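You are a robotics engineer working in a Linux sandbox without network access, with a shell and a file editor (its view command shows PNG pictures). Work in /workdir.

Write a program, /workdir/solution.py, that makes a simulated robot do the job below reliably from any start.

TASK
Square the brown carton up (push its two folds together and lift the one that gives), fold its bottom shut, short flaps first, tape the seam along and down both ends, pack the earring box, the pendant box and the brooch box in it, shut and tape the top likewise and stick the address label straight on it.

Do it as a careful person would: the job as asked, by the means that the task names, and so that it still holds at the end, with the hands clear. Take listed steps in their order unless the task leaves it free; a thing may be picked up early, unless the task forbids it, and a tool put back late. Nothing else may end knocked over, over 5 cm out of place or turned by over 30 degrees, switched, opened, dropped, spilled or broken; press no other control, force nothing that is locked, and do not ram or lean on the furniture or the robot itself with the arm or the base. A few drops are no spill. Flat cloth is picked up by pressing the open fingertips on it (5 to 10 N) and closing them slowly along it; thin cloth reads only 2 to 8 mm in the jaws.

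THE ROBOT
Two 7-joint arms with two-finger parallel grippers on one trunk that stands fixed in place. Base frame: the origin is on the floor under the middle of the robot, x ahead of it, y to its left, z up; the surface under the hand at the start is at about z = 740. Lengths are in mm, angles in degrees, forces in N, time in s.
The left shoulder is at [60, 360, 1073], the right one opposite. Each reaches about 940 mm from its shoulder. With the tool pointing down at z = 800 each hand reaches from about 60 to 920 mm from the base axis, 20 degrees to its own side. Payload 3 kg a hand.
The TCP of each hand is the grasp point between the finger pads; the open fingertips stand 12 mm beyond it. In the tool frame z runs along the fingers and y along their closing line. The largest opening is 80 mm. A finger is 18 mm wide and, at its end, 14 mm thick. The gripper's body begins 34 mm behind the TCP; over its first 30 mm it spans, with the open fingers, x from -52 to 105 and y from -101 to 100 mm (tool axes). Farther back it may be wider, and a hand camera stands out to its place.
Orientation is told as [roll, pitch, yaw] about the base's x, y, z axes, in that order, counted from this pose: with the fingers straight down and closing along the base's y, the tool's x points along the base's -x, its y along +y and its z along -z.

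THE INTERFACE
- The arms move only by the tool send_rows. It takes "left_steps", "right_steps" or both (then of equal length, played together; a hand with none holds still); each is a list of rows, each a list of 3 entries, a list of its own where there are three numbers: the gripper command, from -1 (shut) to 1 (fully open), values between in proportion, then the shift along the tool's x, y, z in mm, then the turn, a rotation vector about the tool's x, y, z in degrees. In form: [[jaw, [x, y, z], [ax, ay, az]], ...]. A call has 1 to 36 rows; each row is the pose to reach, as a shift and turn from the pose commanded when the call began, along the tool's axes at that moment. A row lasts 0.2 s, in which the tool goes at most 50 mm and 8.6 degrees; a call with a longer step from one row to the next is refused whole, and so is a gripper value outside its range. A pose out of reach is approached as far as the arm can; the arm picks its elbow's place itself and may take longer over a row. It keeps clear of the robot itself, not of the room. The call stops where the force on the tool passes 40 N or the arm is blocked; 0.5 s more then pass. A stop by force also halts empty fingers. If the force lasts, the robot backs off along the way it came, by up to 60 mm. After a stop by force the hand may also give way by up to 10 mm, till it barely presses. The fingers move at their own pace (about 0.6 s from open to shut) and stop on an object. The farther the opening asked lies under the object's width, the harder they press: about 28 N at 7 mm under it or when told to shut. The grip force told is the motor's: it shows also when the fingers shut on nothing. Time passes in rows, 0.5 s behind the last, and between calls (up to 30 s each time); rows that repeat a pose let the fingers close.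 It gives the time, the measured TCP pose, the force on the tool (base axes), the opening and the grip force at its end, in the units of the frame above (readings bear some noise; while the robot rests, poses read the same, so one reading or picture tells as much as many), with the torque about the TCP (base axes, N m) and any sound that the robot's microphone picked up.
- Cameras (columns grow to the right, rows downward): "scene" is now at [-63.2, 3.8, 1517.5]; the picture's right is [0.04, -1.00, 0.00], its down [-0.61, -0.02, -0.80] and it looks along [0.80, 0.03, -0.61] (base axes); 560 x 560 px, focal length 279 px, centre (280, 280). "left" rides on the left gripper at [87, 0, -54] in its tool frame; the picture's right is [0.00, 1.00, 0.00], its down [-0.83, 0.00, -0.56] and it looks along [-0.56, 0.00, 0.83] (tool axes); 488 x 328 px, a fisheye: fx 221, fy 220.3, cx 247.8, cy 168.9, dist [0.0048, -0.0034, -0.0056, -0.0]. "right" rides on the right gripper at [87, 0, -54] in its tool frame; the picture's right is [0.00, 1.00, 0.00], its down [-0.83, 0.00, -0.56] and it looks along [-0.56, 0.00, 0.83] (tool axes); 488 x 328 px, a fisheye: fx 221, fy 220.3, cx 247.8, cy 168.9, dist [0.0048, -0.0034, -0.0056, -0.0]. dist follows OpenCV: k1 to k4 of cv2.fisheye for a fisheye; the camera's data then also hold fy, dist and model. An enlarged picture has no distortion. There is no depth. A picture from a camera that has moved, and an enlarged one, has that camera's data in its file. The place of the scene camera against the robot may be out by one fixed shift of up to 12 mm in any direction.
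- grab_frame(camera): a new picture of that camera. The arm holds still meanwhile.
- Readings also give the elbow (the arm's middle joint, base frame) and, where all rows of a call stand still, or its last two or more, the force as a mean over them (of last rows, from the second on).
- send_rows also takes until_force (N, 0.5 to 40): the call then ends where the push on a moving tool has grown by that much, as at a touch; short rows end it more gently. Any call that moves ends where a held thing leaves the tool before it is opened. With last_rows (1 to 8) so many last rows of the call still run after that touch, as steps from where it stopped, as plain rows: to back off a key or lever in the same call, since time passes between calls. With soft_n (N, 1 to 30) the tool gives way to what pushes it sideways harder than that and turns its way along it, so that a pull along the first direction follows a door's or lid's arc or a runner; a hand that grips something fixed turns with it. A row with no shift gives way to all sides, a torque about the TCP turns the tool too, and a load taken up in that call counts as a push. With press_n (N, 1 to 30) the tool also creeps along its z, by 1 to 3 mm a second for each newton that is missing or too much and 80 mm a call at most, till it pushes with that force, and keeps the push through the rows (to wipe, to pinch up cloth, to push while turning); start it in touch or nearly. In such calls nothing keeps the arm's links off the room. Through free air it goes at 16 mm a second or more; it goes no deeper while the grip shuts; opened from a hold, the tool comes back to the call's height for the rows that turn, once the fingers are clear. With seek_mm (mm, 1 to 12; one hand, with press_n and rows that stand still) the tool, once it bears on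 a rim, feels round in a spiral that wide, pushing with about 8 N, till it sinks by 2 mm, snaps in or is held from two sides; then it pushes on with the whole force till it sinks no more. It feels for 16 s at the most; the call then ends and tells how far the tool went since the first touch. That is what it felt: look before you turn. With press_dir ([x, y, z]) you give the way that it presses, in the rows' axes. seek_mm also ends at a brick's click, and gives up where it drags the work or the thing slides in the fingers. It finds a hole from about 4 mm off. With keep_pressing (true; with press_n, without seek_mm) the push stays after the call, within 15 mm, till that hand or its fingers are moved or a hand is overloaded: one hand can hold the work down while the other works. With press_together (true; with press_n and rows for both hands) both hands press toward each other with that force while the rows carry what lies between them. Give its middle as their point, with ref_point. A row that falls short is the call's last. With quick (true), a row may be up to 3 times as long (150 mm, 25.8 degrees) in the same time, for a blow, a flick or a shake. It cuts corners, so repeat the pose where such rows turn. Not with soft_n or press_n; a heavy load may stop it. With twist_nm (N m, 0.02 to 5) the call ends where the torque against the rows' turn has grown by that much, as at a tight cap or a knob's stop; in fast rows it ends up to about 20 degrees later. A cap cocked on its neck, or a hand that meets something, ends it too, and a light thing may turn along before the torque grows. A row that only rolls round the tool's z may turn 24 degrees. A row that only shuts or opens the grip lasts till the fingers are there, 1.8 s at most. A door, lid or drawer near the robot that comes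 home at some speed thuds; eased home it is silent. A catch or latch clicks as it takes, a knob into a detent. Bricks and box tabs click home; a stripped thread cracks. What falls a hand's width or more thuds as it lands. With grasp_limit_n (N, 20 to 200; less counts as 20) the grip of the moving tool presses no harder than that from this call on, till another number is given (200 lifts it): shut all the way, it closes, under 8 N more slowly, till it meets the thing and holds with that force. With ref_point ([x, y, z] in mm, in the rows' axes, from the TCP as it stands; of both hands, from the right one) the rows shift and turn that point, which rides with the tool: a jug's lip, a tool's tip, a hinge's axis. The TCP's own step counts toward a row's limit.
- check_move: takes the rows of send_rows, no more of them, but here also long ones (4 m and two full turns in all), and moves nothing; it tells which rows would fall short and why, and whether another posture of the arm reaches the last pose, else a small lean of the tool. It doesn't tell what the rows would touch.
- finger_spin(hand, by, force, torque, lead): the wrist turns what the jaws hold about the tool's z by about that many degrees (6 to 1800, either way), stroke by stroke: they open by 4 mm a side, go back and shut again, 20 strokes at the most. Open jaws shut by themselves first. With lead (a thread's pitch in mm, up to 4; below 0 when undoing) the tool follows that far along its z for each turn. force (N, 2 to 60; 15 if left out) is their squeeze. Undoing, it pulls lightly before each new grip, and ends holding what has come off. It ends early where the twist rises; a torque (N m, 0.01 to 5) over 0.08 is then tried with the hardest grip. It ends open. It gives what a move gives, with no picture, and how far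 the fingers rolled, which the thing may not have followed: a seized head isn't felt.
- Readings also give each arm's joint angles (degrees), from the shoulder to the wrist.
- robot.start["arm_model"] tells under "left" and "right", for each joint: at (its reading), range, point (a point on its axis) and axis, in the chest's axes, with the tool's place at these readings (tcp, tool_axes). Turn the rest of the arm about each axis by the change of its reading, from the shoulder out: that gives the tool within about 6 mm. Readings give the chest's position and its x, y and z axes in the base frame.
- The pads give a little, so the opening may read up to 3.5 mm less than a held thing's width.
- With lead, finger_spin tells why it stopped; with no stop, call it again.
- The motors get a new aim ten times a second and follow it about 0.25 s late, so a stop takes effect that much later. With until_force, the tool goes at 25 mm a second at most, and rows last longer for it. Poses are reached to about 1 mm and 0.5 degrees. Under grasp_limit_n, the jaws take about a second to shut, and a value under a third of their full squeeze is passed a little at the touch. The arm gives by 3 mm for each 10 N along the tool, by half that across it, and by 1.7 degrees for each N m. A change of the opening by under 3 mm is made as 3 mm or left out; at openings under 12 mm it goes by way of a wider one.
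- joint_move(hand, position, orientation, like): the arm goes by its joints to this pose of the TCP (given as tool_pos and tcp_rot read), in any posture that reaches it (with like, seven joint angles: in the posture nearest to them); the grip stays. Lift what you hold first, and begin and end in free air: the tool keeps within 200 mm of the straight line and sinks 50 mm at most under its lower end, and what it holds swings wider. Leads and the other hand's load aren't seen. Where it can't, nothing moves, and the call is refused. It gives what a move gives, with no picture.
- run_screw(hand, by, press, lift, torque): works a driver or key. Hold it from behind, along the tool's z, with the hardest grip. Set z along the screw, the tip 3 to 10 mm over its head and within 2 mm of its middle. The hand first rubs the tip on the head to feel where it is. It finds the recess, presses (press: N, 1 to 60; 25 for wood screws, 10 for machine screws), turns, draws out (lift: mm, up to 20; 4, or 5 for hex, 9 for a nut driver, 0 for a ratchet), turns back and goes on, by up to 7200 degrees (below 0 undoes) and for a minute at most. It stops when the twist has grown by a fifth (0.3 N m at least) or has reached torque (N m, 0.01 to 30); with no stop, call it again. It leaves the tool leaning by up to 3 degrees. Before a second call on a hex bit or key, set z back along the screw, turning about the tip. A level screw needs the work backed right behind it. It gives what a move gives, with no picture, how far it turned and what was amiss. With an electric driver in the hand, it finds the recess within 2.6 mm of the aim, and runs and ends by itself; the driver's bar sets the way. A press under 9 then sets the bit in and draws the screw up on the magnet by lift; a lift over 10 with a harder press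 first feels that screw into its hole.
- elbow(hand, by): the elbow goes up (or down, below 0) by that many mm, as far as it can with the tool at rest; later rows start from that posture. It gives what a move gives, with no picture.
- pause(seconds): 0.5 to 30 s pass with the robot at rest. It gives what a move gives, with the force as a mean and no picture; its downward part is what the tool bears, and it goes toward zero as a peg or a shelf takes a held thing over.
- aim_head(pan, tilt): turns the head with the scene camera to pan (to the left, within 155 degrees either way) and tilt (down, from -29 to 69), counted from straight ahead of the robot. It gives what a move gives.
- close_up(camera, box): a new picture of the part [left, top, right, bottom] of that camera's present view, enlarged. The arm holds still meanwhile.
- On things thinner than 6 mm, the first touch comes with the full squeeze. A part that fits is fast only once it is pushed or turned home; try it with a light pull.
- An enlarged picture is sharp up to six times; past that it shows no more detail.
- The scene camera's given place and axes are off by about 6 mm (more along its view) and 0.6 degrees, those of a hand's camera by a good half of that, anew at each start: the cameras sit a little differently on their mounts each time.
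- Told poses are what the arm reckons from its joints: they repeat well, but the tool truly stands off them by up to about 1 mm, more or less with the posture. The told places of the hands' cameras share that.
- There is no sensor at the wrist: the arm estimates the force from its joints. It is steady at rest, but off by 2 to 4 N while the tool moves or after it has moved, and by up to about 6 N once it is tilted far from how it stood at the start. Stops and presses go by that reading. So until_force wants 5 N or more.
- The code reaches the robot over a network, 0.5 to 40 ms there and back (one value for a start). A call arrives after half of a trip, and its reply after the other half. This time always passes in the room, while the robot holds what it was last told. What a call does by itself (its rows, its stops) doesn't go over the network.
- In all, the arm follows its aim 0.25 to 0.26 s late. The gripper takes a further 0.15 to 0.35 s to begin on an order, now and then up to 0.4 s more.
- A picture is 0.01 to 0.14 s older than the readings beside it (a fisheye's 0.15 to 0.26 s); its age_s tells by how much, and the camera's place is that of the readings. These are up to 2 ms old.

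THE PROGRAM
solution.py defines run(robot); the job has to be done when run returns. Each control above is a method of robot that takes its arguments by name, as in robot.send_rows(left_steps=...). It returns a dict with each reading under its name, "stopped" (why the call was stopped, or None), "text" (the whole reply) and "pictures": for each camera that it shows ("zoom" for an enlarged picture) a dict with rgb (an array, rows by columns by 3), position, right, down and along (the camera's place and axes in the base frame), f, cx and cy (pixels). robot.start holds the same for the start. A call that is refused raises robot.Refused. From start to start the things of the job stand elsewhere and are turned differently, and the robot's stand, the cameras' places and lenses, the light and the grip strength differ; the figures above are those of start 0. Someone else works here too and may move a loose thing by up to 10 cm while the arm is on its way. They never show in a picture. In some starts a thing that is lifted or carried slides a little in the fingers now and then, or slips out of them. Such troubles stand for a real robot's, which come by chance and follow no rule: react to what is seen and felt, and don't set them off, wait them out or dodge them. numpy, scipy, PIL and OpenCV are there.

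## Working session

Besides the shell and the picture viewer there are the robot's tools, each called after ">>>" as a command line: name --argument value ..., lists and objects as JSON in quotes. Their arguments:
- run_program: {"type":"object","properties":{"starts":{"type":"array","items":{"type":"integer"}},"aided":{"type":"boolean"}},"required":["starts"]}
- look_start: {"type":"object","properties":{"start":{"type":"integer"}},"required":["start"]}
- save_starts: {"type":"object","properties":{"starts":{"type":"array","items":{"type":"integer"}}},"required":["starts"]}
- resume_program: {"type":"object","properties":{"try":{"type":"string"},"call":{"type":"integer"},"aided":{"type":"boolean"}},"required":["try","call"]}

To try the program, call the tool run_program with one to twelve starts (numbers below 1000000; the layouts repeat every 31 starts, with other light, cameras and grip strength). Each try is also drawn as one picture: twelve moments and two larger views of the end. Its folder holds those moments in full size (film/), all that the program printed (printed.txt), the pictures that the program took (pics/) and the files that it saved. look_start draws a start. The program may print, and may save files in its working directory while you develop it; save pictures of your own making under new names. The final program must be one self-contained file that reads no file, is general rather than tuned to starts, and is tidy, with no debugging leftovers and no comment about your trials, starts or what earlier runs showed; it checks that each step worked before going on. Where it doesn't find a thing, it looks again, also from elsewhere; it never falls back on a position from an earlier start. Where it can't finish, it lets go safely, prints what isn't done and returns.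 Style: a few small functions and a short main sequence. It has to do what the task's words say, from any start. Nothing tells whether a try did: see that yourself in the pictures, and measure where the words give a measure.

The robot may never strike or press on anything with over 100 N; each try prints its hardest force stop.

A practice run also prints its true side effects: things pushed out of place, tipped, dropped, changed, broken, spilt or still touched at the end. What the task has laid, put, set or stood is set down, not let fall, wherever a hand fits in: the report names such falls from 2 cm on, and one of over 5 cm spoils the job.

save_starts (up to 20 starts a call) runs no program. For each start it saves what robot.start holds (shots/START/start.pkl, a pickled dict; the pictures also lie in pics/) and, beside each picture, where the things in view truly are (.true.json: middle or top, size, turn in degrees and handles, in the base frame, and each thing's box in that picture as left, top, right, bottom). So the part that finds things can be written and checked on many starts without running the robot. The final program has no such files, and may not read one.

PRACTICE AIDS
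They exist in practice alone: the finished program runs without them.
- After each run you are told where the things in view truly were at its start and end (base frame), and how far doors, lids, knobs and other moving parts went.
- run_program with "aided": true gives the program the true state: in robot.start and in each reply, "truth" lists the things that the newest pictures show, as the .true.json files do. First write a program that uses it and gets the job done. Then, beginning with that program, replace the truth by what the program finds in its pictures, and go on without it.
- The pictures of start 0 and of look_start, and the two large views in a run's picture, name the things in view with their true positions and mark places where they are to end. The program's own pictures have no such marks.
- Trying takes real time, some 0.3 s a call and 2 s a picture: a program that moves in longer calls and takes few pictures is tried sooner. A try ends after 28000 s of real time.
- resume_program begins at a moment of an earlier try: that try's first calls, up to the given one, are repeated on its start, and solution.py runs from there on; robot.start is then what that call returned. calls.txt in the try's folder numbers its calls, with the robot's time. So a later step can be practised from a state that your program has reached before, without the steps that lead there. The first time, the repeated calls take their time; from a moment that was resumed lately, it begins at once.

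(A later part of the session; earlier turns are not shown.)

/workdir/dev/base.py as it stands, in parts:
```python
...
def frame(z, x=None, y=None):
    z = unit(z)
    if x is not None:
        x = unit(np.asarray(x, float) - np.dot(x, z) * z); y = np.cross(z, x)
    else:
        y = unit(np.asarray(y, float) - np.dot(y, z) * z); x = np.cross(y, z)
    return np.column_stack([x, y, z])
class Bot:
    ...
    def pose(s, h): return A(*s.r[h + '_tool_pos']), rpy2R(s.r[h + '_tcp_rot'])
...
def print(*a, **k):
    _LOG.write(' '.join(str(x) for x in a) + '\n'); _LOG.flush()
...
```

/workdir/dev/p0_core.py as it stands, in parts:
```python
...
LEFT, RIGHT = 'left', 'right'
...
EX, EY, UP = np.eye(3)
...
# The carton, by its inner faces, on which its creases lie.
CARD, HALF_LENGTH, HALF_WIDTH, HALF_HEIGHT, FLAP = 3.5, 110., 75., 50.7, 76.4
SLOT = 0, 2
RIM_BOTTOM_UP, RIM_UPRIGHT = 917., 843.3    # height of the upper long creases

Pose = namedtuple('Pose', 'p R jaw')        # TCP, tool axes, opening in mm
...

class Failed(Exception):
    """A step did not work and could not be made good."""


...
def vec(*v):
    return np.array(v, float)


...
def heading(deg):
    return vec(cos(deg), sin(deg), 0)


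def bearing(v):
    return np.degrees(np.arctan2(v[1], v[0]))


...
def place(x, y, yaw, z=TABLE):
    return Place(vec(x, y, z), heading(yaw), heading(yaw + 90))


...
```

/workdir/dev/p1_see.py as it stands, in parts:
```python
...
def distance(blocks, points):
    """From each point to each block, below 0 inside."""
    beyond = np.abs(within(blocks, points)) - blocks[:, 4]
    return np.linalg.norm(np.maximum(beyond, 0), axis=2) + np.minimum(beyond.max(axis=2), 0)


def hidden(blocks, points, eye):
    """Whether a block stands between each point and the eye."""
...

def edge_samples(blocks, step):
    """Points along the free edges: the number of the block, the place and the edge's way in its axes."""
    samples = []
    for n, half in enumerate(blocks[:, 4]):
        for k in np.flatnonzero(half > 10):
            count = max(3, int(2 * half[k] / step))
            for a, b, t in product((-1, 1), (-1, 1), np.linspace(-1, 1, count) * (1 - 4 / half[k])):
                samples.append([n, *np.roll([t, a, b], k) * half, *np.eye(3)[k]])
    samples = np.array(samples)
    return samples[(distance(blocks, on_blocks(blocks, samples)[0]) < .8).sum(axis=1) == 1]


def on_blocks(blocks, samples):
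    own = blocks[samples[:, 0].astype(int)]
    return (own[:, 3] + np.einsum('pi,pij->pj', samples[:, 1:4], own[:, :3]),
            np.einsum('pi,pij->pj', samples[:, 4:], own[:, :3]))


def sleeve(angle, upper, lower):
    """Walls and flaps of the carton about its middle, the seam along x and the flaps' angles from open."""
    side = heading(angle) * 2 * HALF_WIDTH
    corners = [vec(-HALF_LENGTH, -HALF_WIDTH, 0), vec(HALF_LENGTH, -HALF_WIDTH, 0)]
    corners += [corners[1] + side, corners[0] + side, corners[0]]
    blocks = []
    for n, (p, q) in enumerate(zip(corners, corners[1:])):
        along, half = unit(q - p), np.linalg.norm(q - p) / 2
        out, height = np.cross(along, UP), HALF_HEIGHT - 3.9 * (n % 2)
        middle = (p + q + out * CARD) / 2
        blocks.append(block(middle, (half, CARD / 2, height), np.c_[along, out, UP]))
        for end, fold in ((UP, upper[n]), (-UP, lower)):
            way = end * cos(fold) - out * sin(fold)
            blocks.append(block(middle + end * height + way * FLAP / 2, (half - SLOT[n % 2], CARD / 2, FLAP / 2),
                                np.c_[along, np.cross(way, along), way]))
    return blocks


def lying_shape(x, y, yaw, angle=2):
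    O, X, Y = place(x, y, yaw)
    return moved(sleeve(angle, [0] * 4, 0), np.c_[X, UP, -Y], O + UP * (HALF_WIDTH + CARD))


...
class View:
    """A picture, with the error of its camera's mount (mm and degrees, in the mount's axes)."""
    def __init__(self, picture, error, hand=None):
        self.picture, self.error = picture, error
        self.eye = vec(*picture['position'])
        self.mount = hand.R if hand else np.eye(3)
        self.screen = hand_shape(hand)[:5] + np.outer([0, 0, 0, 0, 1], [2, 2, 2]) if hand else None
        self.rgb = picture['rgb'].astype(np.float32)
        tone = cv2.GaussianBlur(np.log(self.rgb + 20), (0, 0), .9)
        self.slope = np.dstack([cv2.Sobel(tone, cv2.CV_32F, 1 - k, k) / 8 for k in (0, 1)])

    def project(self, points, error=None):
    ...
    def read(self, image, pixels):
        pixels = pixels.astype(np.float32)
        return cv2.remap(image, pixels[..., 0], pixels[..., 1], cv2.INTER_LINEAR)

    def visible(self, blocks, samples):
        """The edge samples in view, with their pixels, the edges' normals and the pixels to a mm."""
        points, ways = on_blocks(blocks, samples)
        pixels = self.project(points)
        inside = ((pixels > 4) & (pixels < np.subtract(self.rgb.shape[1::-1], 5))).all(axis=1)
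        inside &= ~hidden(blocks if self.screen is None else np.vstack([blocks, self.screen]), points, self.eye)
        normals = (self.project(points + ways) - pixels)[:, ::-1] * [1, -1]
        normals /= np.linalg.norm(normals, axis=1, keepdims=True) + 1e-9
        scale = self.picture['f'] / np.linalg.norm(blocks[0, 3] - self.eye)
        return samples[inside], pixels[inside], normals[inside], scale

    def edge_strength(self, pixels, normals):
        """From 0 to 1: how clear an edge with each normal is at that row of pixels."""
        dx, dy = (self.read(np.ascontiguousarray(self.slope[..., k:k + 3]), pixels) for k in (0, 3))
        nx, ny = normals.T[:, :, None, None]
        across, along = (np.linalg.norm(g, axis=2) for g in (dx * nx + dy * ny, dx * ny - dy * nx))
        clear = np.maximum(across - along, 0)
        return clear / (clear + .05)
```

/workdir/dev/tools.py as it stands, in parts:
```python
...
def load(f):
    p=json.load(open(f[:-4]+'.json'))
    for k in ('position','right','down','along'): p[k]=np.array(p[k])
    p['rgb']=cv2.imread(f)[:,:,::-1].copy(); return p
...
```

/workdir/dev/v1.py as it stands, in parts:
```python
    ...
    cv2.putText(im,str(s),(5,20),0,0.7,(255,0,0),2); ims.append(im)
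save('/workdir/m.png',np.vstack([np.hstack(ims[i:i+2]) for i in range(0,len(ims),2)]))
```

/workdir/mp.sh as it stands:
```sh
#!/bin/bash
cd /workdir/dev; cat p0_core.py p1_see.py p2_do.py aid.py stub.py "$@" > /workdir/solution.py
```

```bash
cd /workdir; cat >> dev/p1_see.py <<'E'

    def search(self, shape, pose, reach, turns):
        """The best of the poses up to reach mm away and turned by one of turns, by the edges that it meets."""
        step = np.clip(reach / 10, 2, 6)
        grid = np.array([(x, y, 0) for x, y in product(np.arange(-reach, reach + 1, step), repeat=2)])
        rows, columns = np.indices(self.rgb.shape[:2])
        maps, best = None, (-1, pose)
        for by in turns:
            turned = np.r_[pose[:2], pose[2] + by, pose[3:]]
            blocks = shape(*turned)
            samples, _, normals, scale = self.visible(blocks, edge_samples(blocks, 16))
            if len(samples) < 12:
                continue
            if maps is None:
                maps = np.array([cv2.GaussianBlur(cv2.dilate(
                    self.edge_strength(np.dstack([columns, rows]), heading(a)[None, :2]),
                    np.ones((int(step * scale / 2) * 2 + 1,) * 2)), (0, 0), step * scale / 3) for a in range(0, 180, 15)])
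            pixels = self.project(on_blocks(blocks, samples)[0] + grid[:, None]).round().astype(int)
            u, v = np.clip(pixels, 0, np.subtract(self.rgb.shape[1::-1], 1)).transpose(2, 0, 1)
            score = maps[np.round(bearing(normals.T) / 15).astype(int) % 12, v, u].mean(axis=1)
            if score.max() > best[0]:
                best = score.max(), turned + np.r_[grid[score.argmax()], np.zeros(len(pose) - 3)]
        return best[1]

    def match(self, blocks, samples, reach):
        """For each visible edge sample, the likeliest edge of the picture within reach mm, and its strength."""
        samples, pixels, normals, scale = self.visible(blocks, samples)
        if not len(samples):
            return samples, pixels, normals, np.zeros(0), np.zeros(0)
        span = max(2., reach * scale)
        offsets = np.arange(-span, span + .1, .25)
        line = pixels[:, None] + normals[:, None] * offsets[:, None]
        tangents = (normals[:, ::-1] * [1, -1])[:, None]
        strength = np.mean([self.edge_strength(line + tangents * k, normals) for k in (-2, 0, 2)], axis=0)
        strength = cv2.GaussianBlur(strength, (7, 1), 0)
        peaks = np.zeros_like(strength)
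        peaks[:, 1:-1] = strength[:, 1:-1] * (strength[:, 1:-1] >= np.maximum(strength[:, :-2], strength[:, 2:]))
        pick = np.arange(len(samples)), (peaks * np.exp(-(offsets / span) ** 2 * 1.5)).argmax(axis=1)
        return samples, line[pick], normals, peaks[pick], offsets[pick[1]] / span


def refine(shape, pose, views, errors=()):
    """Fits a shape's pose, and the given camera errors, to the views' edges; also gives the share of edges met."""
    start, n = np.array(pose, float), len(pose)
    known = np.concatenate([start, *errors])
    spread = np.r_[[30, 30, 15], [10] * (n - 3), [6, 6, 6, .5, .5, .5] * len(errors)]

    def unpack(values):
        for k, error in enumerate(errors):
            error[:] = values[n + 6 * k:n + 6 * k + 6]
        return shape(*values[:n])

    def misses(values):
        blocks = unpack(values)
        return np.concatenate([(values - known) / spread] + [
            ((view.project(on_blocks(blocks, samples)[0]) - found) * normals).sum(axis=1) * strength
            for view, (samples, found, normals, strength, _) in zip(views, matches)])
    values = known
    for reach in (7, 5, 3, 2, 2):
        blocks = unpack(values)
        matches = [view.match(blocks, edge_samples(blocks, 7), reach) for view in views]
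        values = least_squares(misses, values, loss='cauchy', f_scale=reach / 6, x_scale=spread, max_nfev=8).x
    unpack(values)
    met = np.concatenate([(strength > .25) & (abs(offset) < .7) for *_, strength, offset in matches])
    return values[:n], met.sum() / max(len(met), 20)
E
cat > dev/vt.py <<'E'
import sys, pickle, glob, time, os
os.chdir('/tmp')
for f in ('p0_core', 'p1_see', 'aid'): exec(open('/workdir/dev/%s.py' % f).read())
os.chdir('/workdir')
def overlay(view, blocks, S=2, crop=True):
    im = cv2.resize(view.picture['rgb'], None, fx=S, fy=S, interpolation=cv2.INTER_CUBIC).copy()
    s, px, nr, st, off = view.match(blocks, edge_samples(blocks, 7), 2)
    pp = view.project(on_blocks(blocks, s)[0])
    for p, a, o in zip(pp, st, off):
        cv2.circle(im, tuple(int(round(((v + .5) * S - .5) * 8)) for v in p), 10, (0, 255, 0) if a > .25 and abs(o) < .7 else (255, 0, 0), -1, cv2.LINE_AA, 3)
    if crop and len(pp):
        lo = np.maximum((pp.min(0) * S - 25).astype(int), 0); hi = (pp.max(0) * S + 25).astype(int); im = im[lo[1]:hi[1], lo[0]:hi[0]]
    return im
def sheet(ims, cols, w, f='/workdir/m.png'):
    ims = [cv2.resize(i, None, fx=min(w / i.shape[1], w / i.shape[0]), fy=min(w / i.shape[1], w / i.shape[0]), interpolation=cv2.INTER_AREA) for i in ims]
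    rows = []
    for r in range(0, len(ims), cols):
        h = max(i.shape[0] for i in ims[r:r + cols]); row = np.zeros((h, w * cols, 3), np.uint8)
        for k, i in enumerate(ims[r:r + cols]): row[:i.shape[0], k * w:k * w + i.shape[1]] = i[:, :w]
        rows.append(row)
    cv2.imwrite(f, np.vstack(rows)[:, :, ::-1])
E
cat > dev/t1.py <<'E'
exec(open('/workdir/dev/vt.py').read())
ims = []
for n in (6, 9, 14):
    d = pickle.load(open(f'runs/055_start{n}/cal.pkl', 'rb')); E = {c: np.zeros(6) for c in ('scene', LEFT, RIGHT)}
    V = [View(p, E[c], h and Pose(*h)) for c, p, h in d['views']]
    t = d['truth'].get('brown carton'); t0 = time.time()
    p = V[1].search(lying_shape, vec(700, -200, -90), 150, range(-36, 37, 3)); print(n, 'truth', t and (t['centre'][:2], t['yaw']), 'search', p, time.time() - t0)
    ps = []
    for v in [V[1]] + V[3:]:
        q = v.search(lying_shape, p, 30, (-2, 0, 2)); q, m = refine(lying_shape, q, [v]); print('  ', q, round(m, 2)); ps.append(q)
    q, m = refine(lying_shape, np.mean(ps[1:], 0), V[3:], [E[LEFT], E[RIGHT]]); print(' joint', q, m, E[LEFT].round(2).tolist(), E[RIGHT].round(2).tolist(), time.time() - t0)
    ims += [overlay(V[3], lying_shape(*q), 3), overlay(V[1], lying_shape(*ps[0]), 3)]
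sheet(ims[:2], 1, 1100)
E
python3 dev/t1.py
```

```text
6 truth ([730.0, -254.0], -99.0) search [ 748. -272.  -99.] 1.3911240100860596
   [ 749.5 -271.9  -99.2] 0.66
   [ 733.6 -256.7  -99.1] 0.64
   [ 726.2 -256.8  -99.2] 0.7
   [ 732.9 -259.4  -99.1] 0.57
   [ 726.7 -256.7  -99.5] 0.6
 joint [ 730.7 -257.3  -99.5] 0.8336079077429983 [-2.35, 5.18, -7.73, 0.3, 0.13, -0.03] [3.71, 5.35, -6.15, 0.94, 0.02, 0.48] 4.3243372440338135
9 truth ([739.0, -160.0], -114.0) search [ 736. -158. -114.] 1.2321374416351318
   [ 735.4 -154.6 -114.5] 0.83
   [ 741.8 -157.5 -114.3] 0.66
   [ 746.  -154.7 -114.4] 0.62
   [ 739.5 -158.7 -114.4] 0.62
   [ 736.5 -162.  -114.4] 0.73
 joint [ 740.4 -157.9 -113.6] 0.9051937345424568 [-0.74, -1.35, -4.46, -0.07, 0.05, -0.72] [-2.51, -2.2, 4.22, -0.33, 0.45, -0.74] 4.235932111740112
14 truth ([683.0, -167.0], -65.0) search [ 694. -170.  -66.] 1.238671064376831
   [ 691.8 -166.3  -64.7] 0.78
   [ 681.4 -165.7  -64.7] 0.71
   [ 684.1 -170.2  -65.1] 0.63
   [ 681.2 -167.7  -64.7] 0.65
   [ 682.  -168.7  -64.6] 0.67
 joint [ 684.8 -165.7  -66.3] 0.8458298230834035 [2.81, 9.19, -3.97, 0.08, -0.19, 1.58] [-1.35, 3.79, 3.36, -0.1, 0.05, 1.65] 4.283632278442383
```

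View /workdir/m.png

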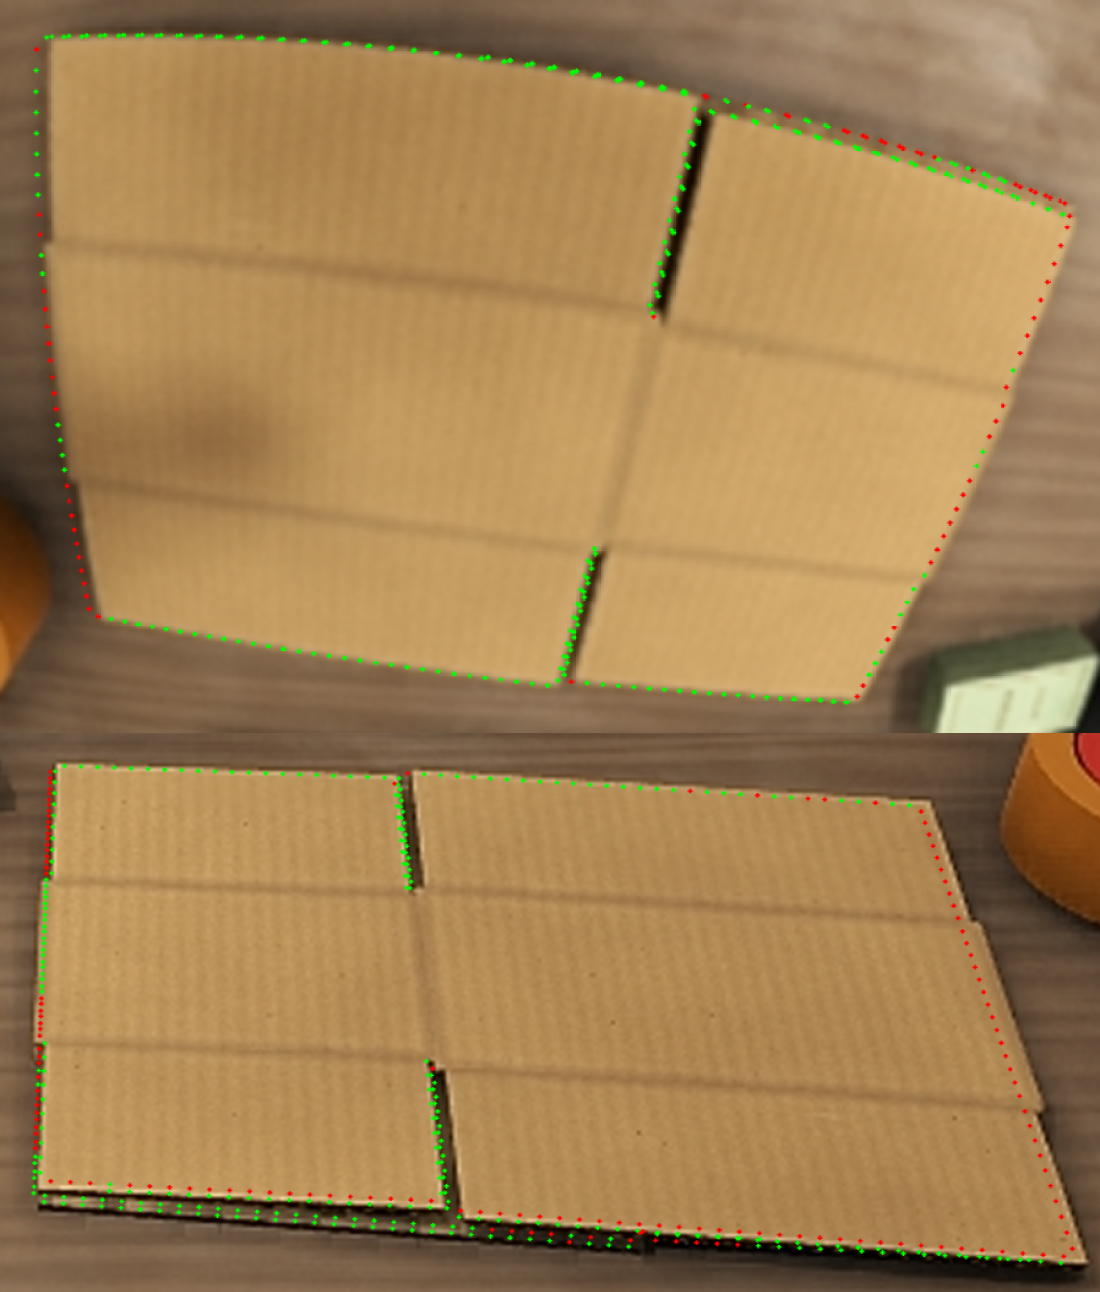

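```bash
cd /workdir; cat > dev/t2.py <<'E'
exec(open('/workdir/dev/vt.py').read())
np.set_printoptions(precision=2)
def edge(v, P0, P1, W, sign):
    # strongest signed step along P0->P1, averaged over W
    t = np.linspace(0, 1, 161); P = P0 + t[:, None] * (P1 - P0) + np.linspace(-1, 1, 31)[:, None, None] * W
    g = v.read(v.rgb, v.project(P)).mean((0, 2)); d = np.gradient(cv2.GaussianBlur(g[None], (0, 0), 4)[0]) * sign
    i = d[10:-10].argmax() + 10; w = np.maximum(d[max(i-25,0):i + 26] - d[i] * .5, 0); return (w * t[max(i-25,0):i + 26]).sum() / w.sum()
for n in (6, 9, 14):
    d = pickle.load(open(f'runs/055_start{n}/cal.pkl', 'rb'))
    V = [View(p, np.zeros(6), h and Pose(*h)) for c, p, h in d['views']]
    p = V[1].search(lying_shape, vec(700, -200, -90), 150, range(-36, 37, 3))
    for v in (V[1], V[3], V[4]):
        q = v.search(lying_shape, p, 30, (-2, 0, 2)); q, m = refine(lying_shape, q, [v]); O, X, Y = place(*q)
        top = lambda x, y: O + X * x + Y * y + UP * (7 + min(x + 110, 150) * .035)
        ex = lambda x, y, s: x - 10 + 20 * edge(v, top(x - 10, y), top(x + 10, y), Y * 20, s)
        ey = lambda x, y, s: y - 10 + 20 * edge(v, top(x, y - 10), top(x, y + 10), X * 30, s)
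        a = np.array([[ex(-110, y, 1), ex(260, y, -1)] for y in (-88, 0, 88)]); s = np.array([[ex(37, y, -1), ex(43, y, 1)] for y in (-88, 88)]).mean(0)
        f = (a[0] + a[2]) / 2; k = 370 / (a[1, 1] - a[1, 0])
        b = np.array([[ey(x, -125, 1), ey(x, 125, -1)] for x in (-35, 150)])
        print(n, 'len %.1f' % (370 / k), 'inset', np.array([f[0] - a[1, 0], a[1, 1] - f[1]]), 'slot', (s - a[1, 0]) * k - 150, 'widths', (b[:, 1] - b[:, 0]) * k)
E
python3 dev/t2.py
```

```text
6 len 380.1 inset [4.1  3.38] slot [-2.81  3.09] widths [245.34 253.53]
6 len 363.4 inset [2.44 1.29] slot [-1.43  3.68] widths [245.59 252.05]
6 len 361.6 inset [1.45 2.28] slot [-4.12  1.05] widths [248.33 254.57]
9 len 373.3 inset [3.47 3.63] slot [-2.59  3.07] widths [244.76 252.3 ]
9 len 379.3 inset [2.71 3.44] slot [-3.12  2.44] widths [246.23 254.3 ]
9 len 380.3 inset [2.14 3.68] slot [-2.65  2.72] widths [246.46 251.62]
14 len 375.8 inset [4.19 2.75] slot [-1.99  3.69] widths [245.29 253.28]
14 len 375.5 inset [2.85 1.88] slot [-2.38  2.65] widths [245.97 254.27]
14 len 374.0 inset [0.52 3.63] slot [-4.13  1.08] widths [248.29 254.84]
```

```bash
cd /workdir; python3 - <<'E'
s=open('dev/p1_see.py').read()
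a=s.index("def edge_samples"); b=s.index("def sleeve")
s=s[:a]+'''def edge_samples(blocks, step):
    """Points on the free edges: the block's number, then in its axes the place, the edge's way and two faces."""
    samples, eye = [], np.eye(3)
    for n, half in enumerate(blocks[:, 4]):
        for k in np.flatnonzero(half > 10):
            spots = np.linspace(-1, 1, max(3, int(2 * half[k] / step))) * (1 - 4 / half[k])
            samples += [[[n] * 3, np.roll([t, a, b], k) * half, eye[k], eye[k - 2] * a, eye[k - 1] * b]
                        for a, b, t in product((-1, 1), (-1, 1), spots)]
    samples = np.array(samples)
    return samples[(distance(blocks, on_blocks(blocks, samples)[0]) < .8).sum(axis=1) == 1]


def on_blocks(blocks, samples):
    """The samples' places, ways and faces in the base frame."""
    own = blocks[samples[:, 0, 0].astype(int)]
    points, *ways = np.einsum('pki,pij->kpj', samples[:, 1:], own[:, :3])
    return points + own[:, 3], *ways


'''+s[b:]
s=s.replace("half - SLOT[n % 2]","half - SLOT")
a=s.index("    def visible(self")
s=s[:a]+'''    def visible(self, blocks, samples):
        """The samples in view, their pixels, their normals, and 1 or -1 where those lead onto or off a lit top."""
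        points, ways, one, other = on_blocks(blocks, samples)
        pixels = self.project(points)
        inside = ((pixels > 4) & (pixels < np.subtract(self.rgb.shape[1::-1], 5))).all(axis=1)
        inside &= ~hidden(blocks if self.screen is None else np.vstack([blocks, self.screen]), points, self.eye)
        normals = (self.project(points + ways) - pixels)[:, ::-1] * [1, -1]
        normals /= np.linalg.norm(normals, axis=1, keepdims=True) + 1e-9
        inwards = -other * (one[:, 2:] > .8) - one * (other[:, 2:] > .8)
        lit = np.sign(((self.project(points + inwards) - pixels) * normals).sum(axis=1))
        return samples[inside], pixels[inside], normals[inside], lit[inside]

    def scale(self, blocks):
        return self.picture['f'] / np.linalg.norm(blocks[:, 3].mean(axis=0) - self.eye)

    def edge_strength(self, pixels, normals, lit):
        """From 0 to 1: how clear an edge with each normal is at that row of pixels."""
        dx, dy = (self.read(slope, pixels) for slope in self.slopes)
        nx, ny = normals.T[:, :, None, None]
        across, along = dx * nx + dy * ny, dx * ny - dy * nx
        clear = np.maximum(np.linalg.norm(across, axis=2) - np.linalg.norm(along, axis=2), 0)
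        clear *= across.sum(axis=2) * lit[:, None] >= 0
        return clear / (clear + .05)

    def edge_maps(self, blur):
        """Edge strengths for normals 15 degrees apart, widened by blur pixels."""
        pixels = np.dstack(np.indices(self.rgb.shape[:2])[::-1])
        maps = (self.edge_strength(pixels, heading(a)[None, :2], vec(1)) for a in range(0, 360, 15))
        return np.array([cv2.GaussianBlur(cv2.dilate(m, np.ones((int(blur / 2) * 2 + 1,) * 2)), (0, 0), blur / 3)
                         for m in maps])

    def search(self, shape, pose, reach, turns):
        """The best of the poses up to reach mm away and turned by one of turns, by the edges that it meets."""
        step = np.clip(reach / 10, 2, 6)
        grid = np.array([(x, y, 0) for x, y in product(np.arange(-reach, reach + 1, step), repeat=2)])
        maps, best = self.edge_maps(step * self.scale(shape(*pose))), (-1, pose)
        for by in turns:
            turned = np.r_[pose[:2], pose[2] + by, pose[3:]]
            blocks = shape(*turned)
            samples, _, normals, lit = self.visible(blocks, edge_samples(blocks, 14))
            if len(samples) > 10:
                pixels = self.project(on_blocks(blocks, samples)[0] + grid[:, None]).round().astype(int)
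                u, v = np.clip(pixels, 0, np.subtract(self.rgb.shape[1::-1], 1)).transpose(2, 0, 1)
                way = np.round(bearing(normals.T) / 15).astype(int) % 24
                score = np.maximum(maps[way, v, u] * (lit >= 0), maps[way - 12, v, u] * (lit <= 0)) @ (1 + abs(lit))
                score /= (1 + abs(lit)).sum()
                if score.max() > best[0]:
                    best = score.max(), turned + np.r_[grid[score.argmax()], np.zeros(len(pose) - 3)]
        return best[1]

    def match(self, blocks, reach):
        """Pairs each visible edge sample with the likeliest edge of the picture within reach mm."""
        samples, pixels, normals, lit = self.visible(blocks, edge_samples(blocks, 7))
        if not len(samples):
            raise Failed('the thing is out of view')
        span = max(2., reach * self.scale(blocks))
        offsets = np.arange(-span, span + .1, .25)
        line = pixels[:, None] + normals[:, None] * offsets[:, None]
        tangents = (normals[:, ::-1] * [1, -1])[:, None]
        strength = np.mean([self.edge_strength(line + tangents * k, normals, lit) for k in (-2, 0, 2)], axis=0)
        strength = cv2.GaussianBlur(strength, (7, 1), 0)
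        peaks = np.zeros_like(strength)
        peaks[:, 1:-1] = strength[:, 1:-1] * (strength[:, 1:-1] >= np.maximum(strength[:, :-2], strength[:, 2:]))
        pick = np.arange(len(samples)), (peaks * np.exp(-(offsets / span) ** 2)).argmax(axis=1)
        off = offsets[pick[1]] / span
        return Match(samples, line[pick], normals, peaks[pick] * (1 + abs(lit)) / np.sqrt(1 + (2.5 * off) ** 2),
                     (peaks[pick] > .25) & (abs(off) < .7))


def refine(shape, pose, views, errors=()):
    """Fits a shape's pose, and the given camera errors, to the views' edges; also gives the share of edges met."""
    n, first = len(pose), np.concatenate([pose, *errors])
    usual = np.r_[pose, np.zeros(6 * len(errors))]
    spread = np.r_[[20, 20, 10], [6] * (n - 3), [6, 6, 6, .4, .4, .4] * len(errors)]

    def unpack(values):
        for k, error in enumerate(errors):
            error[:] = values[n + 6 * k:n + 6 * k + 6]
        return shape(*values[:n])

    def misses(values):
        blocks = unpack(values)
        return np.concatenate([(values - usual) / spread] + [
            ((view.project(on_blocks(blocks, m.samples)[0]) - m.pixels) * m.normals).sum(axis=1) * m.weight / 2
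            for view, m in zip(views, matches)])
    values = first
    for reach in (8, 8, 6, 4, 3, 2, 2):
        matches = [view.match(unpack(values), reach) for view in views]
        values = least_squares(misses, values, x_scale=spread, max_nfev=3).x
    unpack(values)
    met = np.concatenate([m.met for m in matches])
    return values[:n], met.sum() / max(len(met), 20)
'''
s=s.replace("self.slope = np.dstack([cv2.Sobel(tone, cv2.CV_32F, 1 - k, k) / 8 for k in (0, 1)])","self.slopes = [cv2.Sobel(tone, cv2.CV_32F, 1 - k, k) / 8 for k in (0, 1)]")
open('dev/p1_see.py','w').write(s)
s=open('dev/p0_core.py').read()
s=s.replace("SLOT = 0, 2\n","").replace("CARD, HALF_LENGTH, HALF_WIDTH, HALF_HEIGHT, FLAP = 3.5, 110., 75., 50.7, 76.4","CARD, HALF_LENGTH, HALF_WIDTH, HALF_HEIGHT, FLAP, SLOT = 3.5, 110., 75., 50.7, 76.4, 2.75")
s=s.replace("\n\nclass Failed","Match = namedtuple('Match', 'samples pixels normals weight met')\n\n\nclass Failed",1)
open('dev/p0_core.py','w').write(s)
s=open('dev/vt.py').read()
s=s.replace("s, px, nr, st, off = view.match(blocks, edge_samples(blocks, 7), 2)","m = view.match(blocks, 2); s = m.samples").replace("for p, a, o in zip(pp, st, off):","for p, a in zip(pp, m.met):").replace("if a > .25 and abs(o) < .7 else","if a else")
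open('dev/vt.py','w').write(s)
E
cat > dev/t1.py <<'E'
exec(open('/workdir/dev/vt.py').read())
ims = []
for n in (6, 9, 14):
    d = pickle.load(open(f'runs/055_start{n}/cal.pkl', 'rb')); E = {c: np.zeros(6) for c in ('scene', LEFT, RIGHT)}
    V = [View(p, E[c], h and Pose(*h)) for c, p, h in d['views']]
    t = d['truth'].get('brown carton'); t0 = time.time()
    p = V[1].search(lying_shape, vec(700, -200, -90), 150, range(-36, 37, 3)); print(n, 'truth', t and (t['centre'][:2], t['yaw']), 'search', p, time.time() - t0)
    ps = []
    for v in V[3:]:
        q = v.search(lying_shape, p, 36, (-2, 0, 2)); ps.append(q)
    q, m = refine(lying_shape, np.mean(ps, 0), V[3:], [E[LEFT], E[RIGHT]]); print(' joint', q, m, E[LEFT].round(2).tolist(), E[RIGHT].round(2).tolist(), time.time() - t0)
    E['scene'][:3] = np.r_[p[:2] - q[:2], 0] * -1
    q2, m = refine(lying_shape, q, V[3:] + V[1:2], [E[LEFT], E[RIGHT], E['scene']]); print(' all', q2, m, *[e.round(2).tolist() for e in E.values()], time.time() - t0)
    ims += [overlay(V[3], lying_shape(*q2), 3), overlay(V[1], lying_shape(*q2), 3)]
sheet(ims[:2], 1, 1000)
E
python3 dev/t1.py
```

```text
6 truth ([730.0, -254.0], -99.0) search [ 748. -272.  -99.] 1.962104320526123
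 joint [ 730.6 -253.8  -99.2] 0.8920265780730897 [0.93, 3.2, -6.29, -0.15, -0.05, -0.18] [4.38, 2.17, -5.21, 0.51, -0.11, 0.15] 4.233431577682495
 all [ 730.6 -253.8  -99.2] 0.8868042526579112 [-1.14, 5.1, -10.33, 0.43, 0.17, 0.24] [0.92, 3.14, -6.29, -0.14, -0.05, -0.2] [4.39, 2.1, -5.2, 0.51, -0.11, 0.13] 5.620371580123901
9 truth ([739.0, -160.0], -114.0) search [ 736. -158. -114.] 1.8314638137817383
 joint [ 740.8 -160.3 -114.3] 0.9239391513210569 [-1.08, 1.84, -0.95, -0.06, -0.22, 0.11] [-2.16, -0.11, 5.66, -0.26, 0.26, -0.01] 4.1089441776275635
 all [ 740.7 -160.3 -114.3] 0.9198757763975155 [9.06, -0.23, -4.96, -0.37, -0.01, -0.02] [-1.06, 1.44, -0.86, -0.08, -0.23, 0.04] [-2.19, -0.33, 5.65, -0.27, 0.26, -0.09] 5.460662603378296
14 truth ([683.0, -167.0], -65.0) search [ 694. -164.  -66.] 1.8073482513427734
 joint [ 683.4 -167.4  -64.7] 0.9116883116883117 [1.11, 1.38, -3.14, -0.21, -0.17, -0.0] [-2.02, -0.13, 3.86, -0.02, 0.05, 0.05] 4.010255813598633
 all [ 683.4 -167.4  -64.7] 0.8875893437296946 [1.56, -1.63, -6.08, -0.02, 0.13, -0.02] [1.06, 1.4, -3.05, -0.21, -0.18, 0.01] [-2.03, -0.04, 3.86, -0.01, 0.06, 0.08] 5.287012100219727
```

```bash
cd /workdir; cat >> dev/p1_see.py <<'E'


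def plan_view(view, z, corner, size):
    """The picture as seen from above on the plane z, a pixel to a mm, rows along x."""
    spots = np.dstack([*np.indices(size), np.zeros(size)]) + vec(*corner, z)
    return view.read(view.rgb, view.project(spots))
E
cat > dev/t3.py <<'E'
exec(open('/workdir/dev/vt.py').read())
ims = []
for n in (6, 9, 14):
    d = pickle.load(open(f'runs/055_start{n}/cal.pkl', 'rb'))
    v = View(d['views'][2][1], np.zeros(6)); im = plan_view(v, 770, (480, -200), (500, 700))
    ims.append(im[::-1, ::-1].astype(np.uint8))
    for k, t in d['truth'].items():
        if 'box' in k or k in ('address label', 'brown carton'):
            P = vec(*t['centre'][:2], t['foot_top_z'][1]); g = np.dstack([*np.indices((21, 21)) - 10, np.zeros((21, 21))]) + P
            print(n, k, np.median(v.read(v.rgb, v.project(g)), (0, 1)), end='; ')
    print('table', np.median(im[100:400, 200:400], (0, 1)))
ims.append(d['views'][2][1]['rgb'])
sheet(ims, 2, 580)
E
python3 dev/t3.py
```

```text
6 brown carton [183.2 142.9  87.6]; 6 earring box [207.  165.8 153.8]; 6 pendant box [203.1 214.6 170.5]; 6 brooch box [251.3 241.1 214.3]; 6 address label [254.8 253.9 252. ]; table [114.2  90.2  67.4]
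9 earring box [211.7 177.1 164.2]; 9 pendant box [148.4 164.6 123.4]; 9 brooch box [245.  242.5 216.7]; 9 address label [254.9 254.7 254.2]; 9 brown carton [170.9 136.5  83.5]; table [99.8 82.2 63.4]
14 brown carton [164.6 129.9  83.2]; 14 earring box [199.6 164.7 159.3]; 14 pendant box [184.  200.5 165.2]; 14 brooch box [163.7 157.  135.8]; 14 address label [248.7 250.6 250.4]; table [90.9 74.6 59. ]
```

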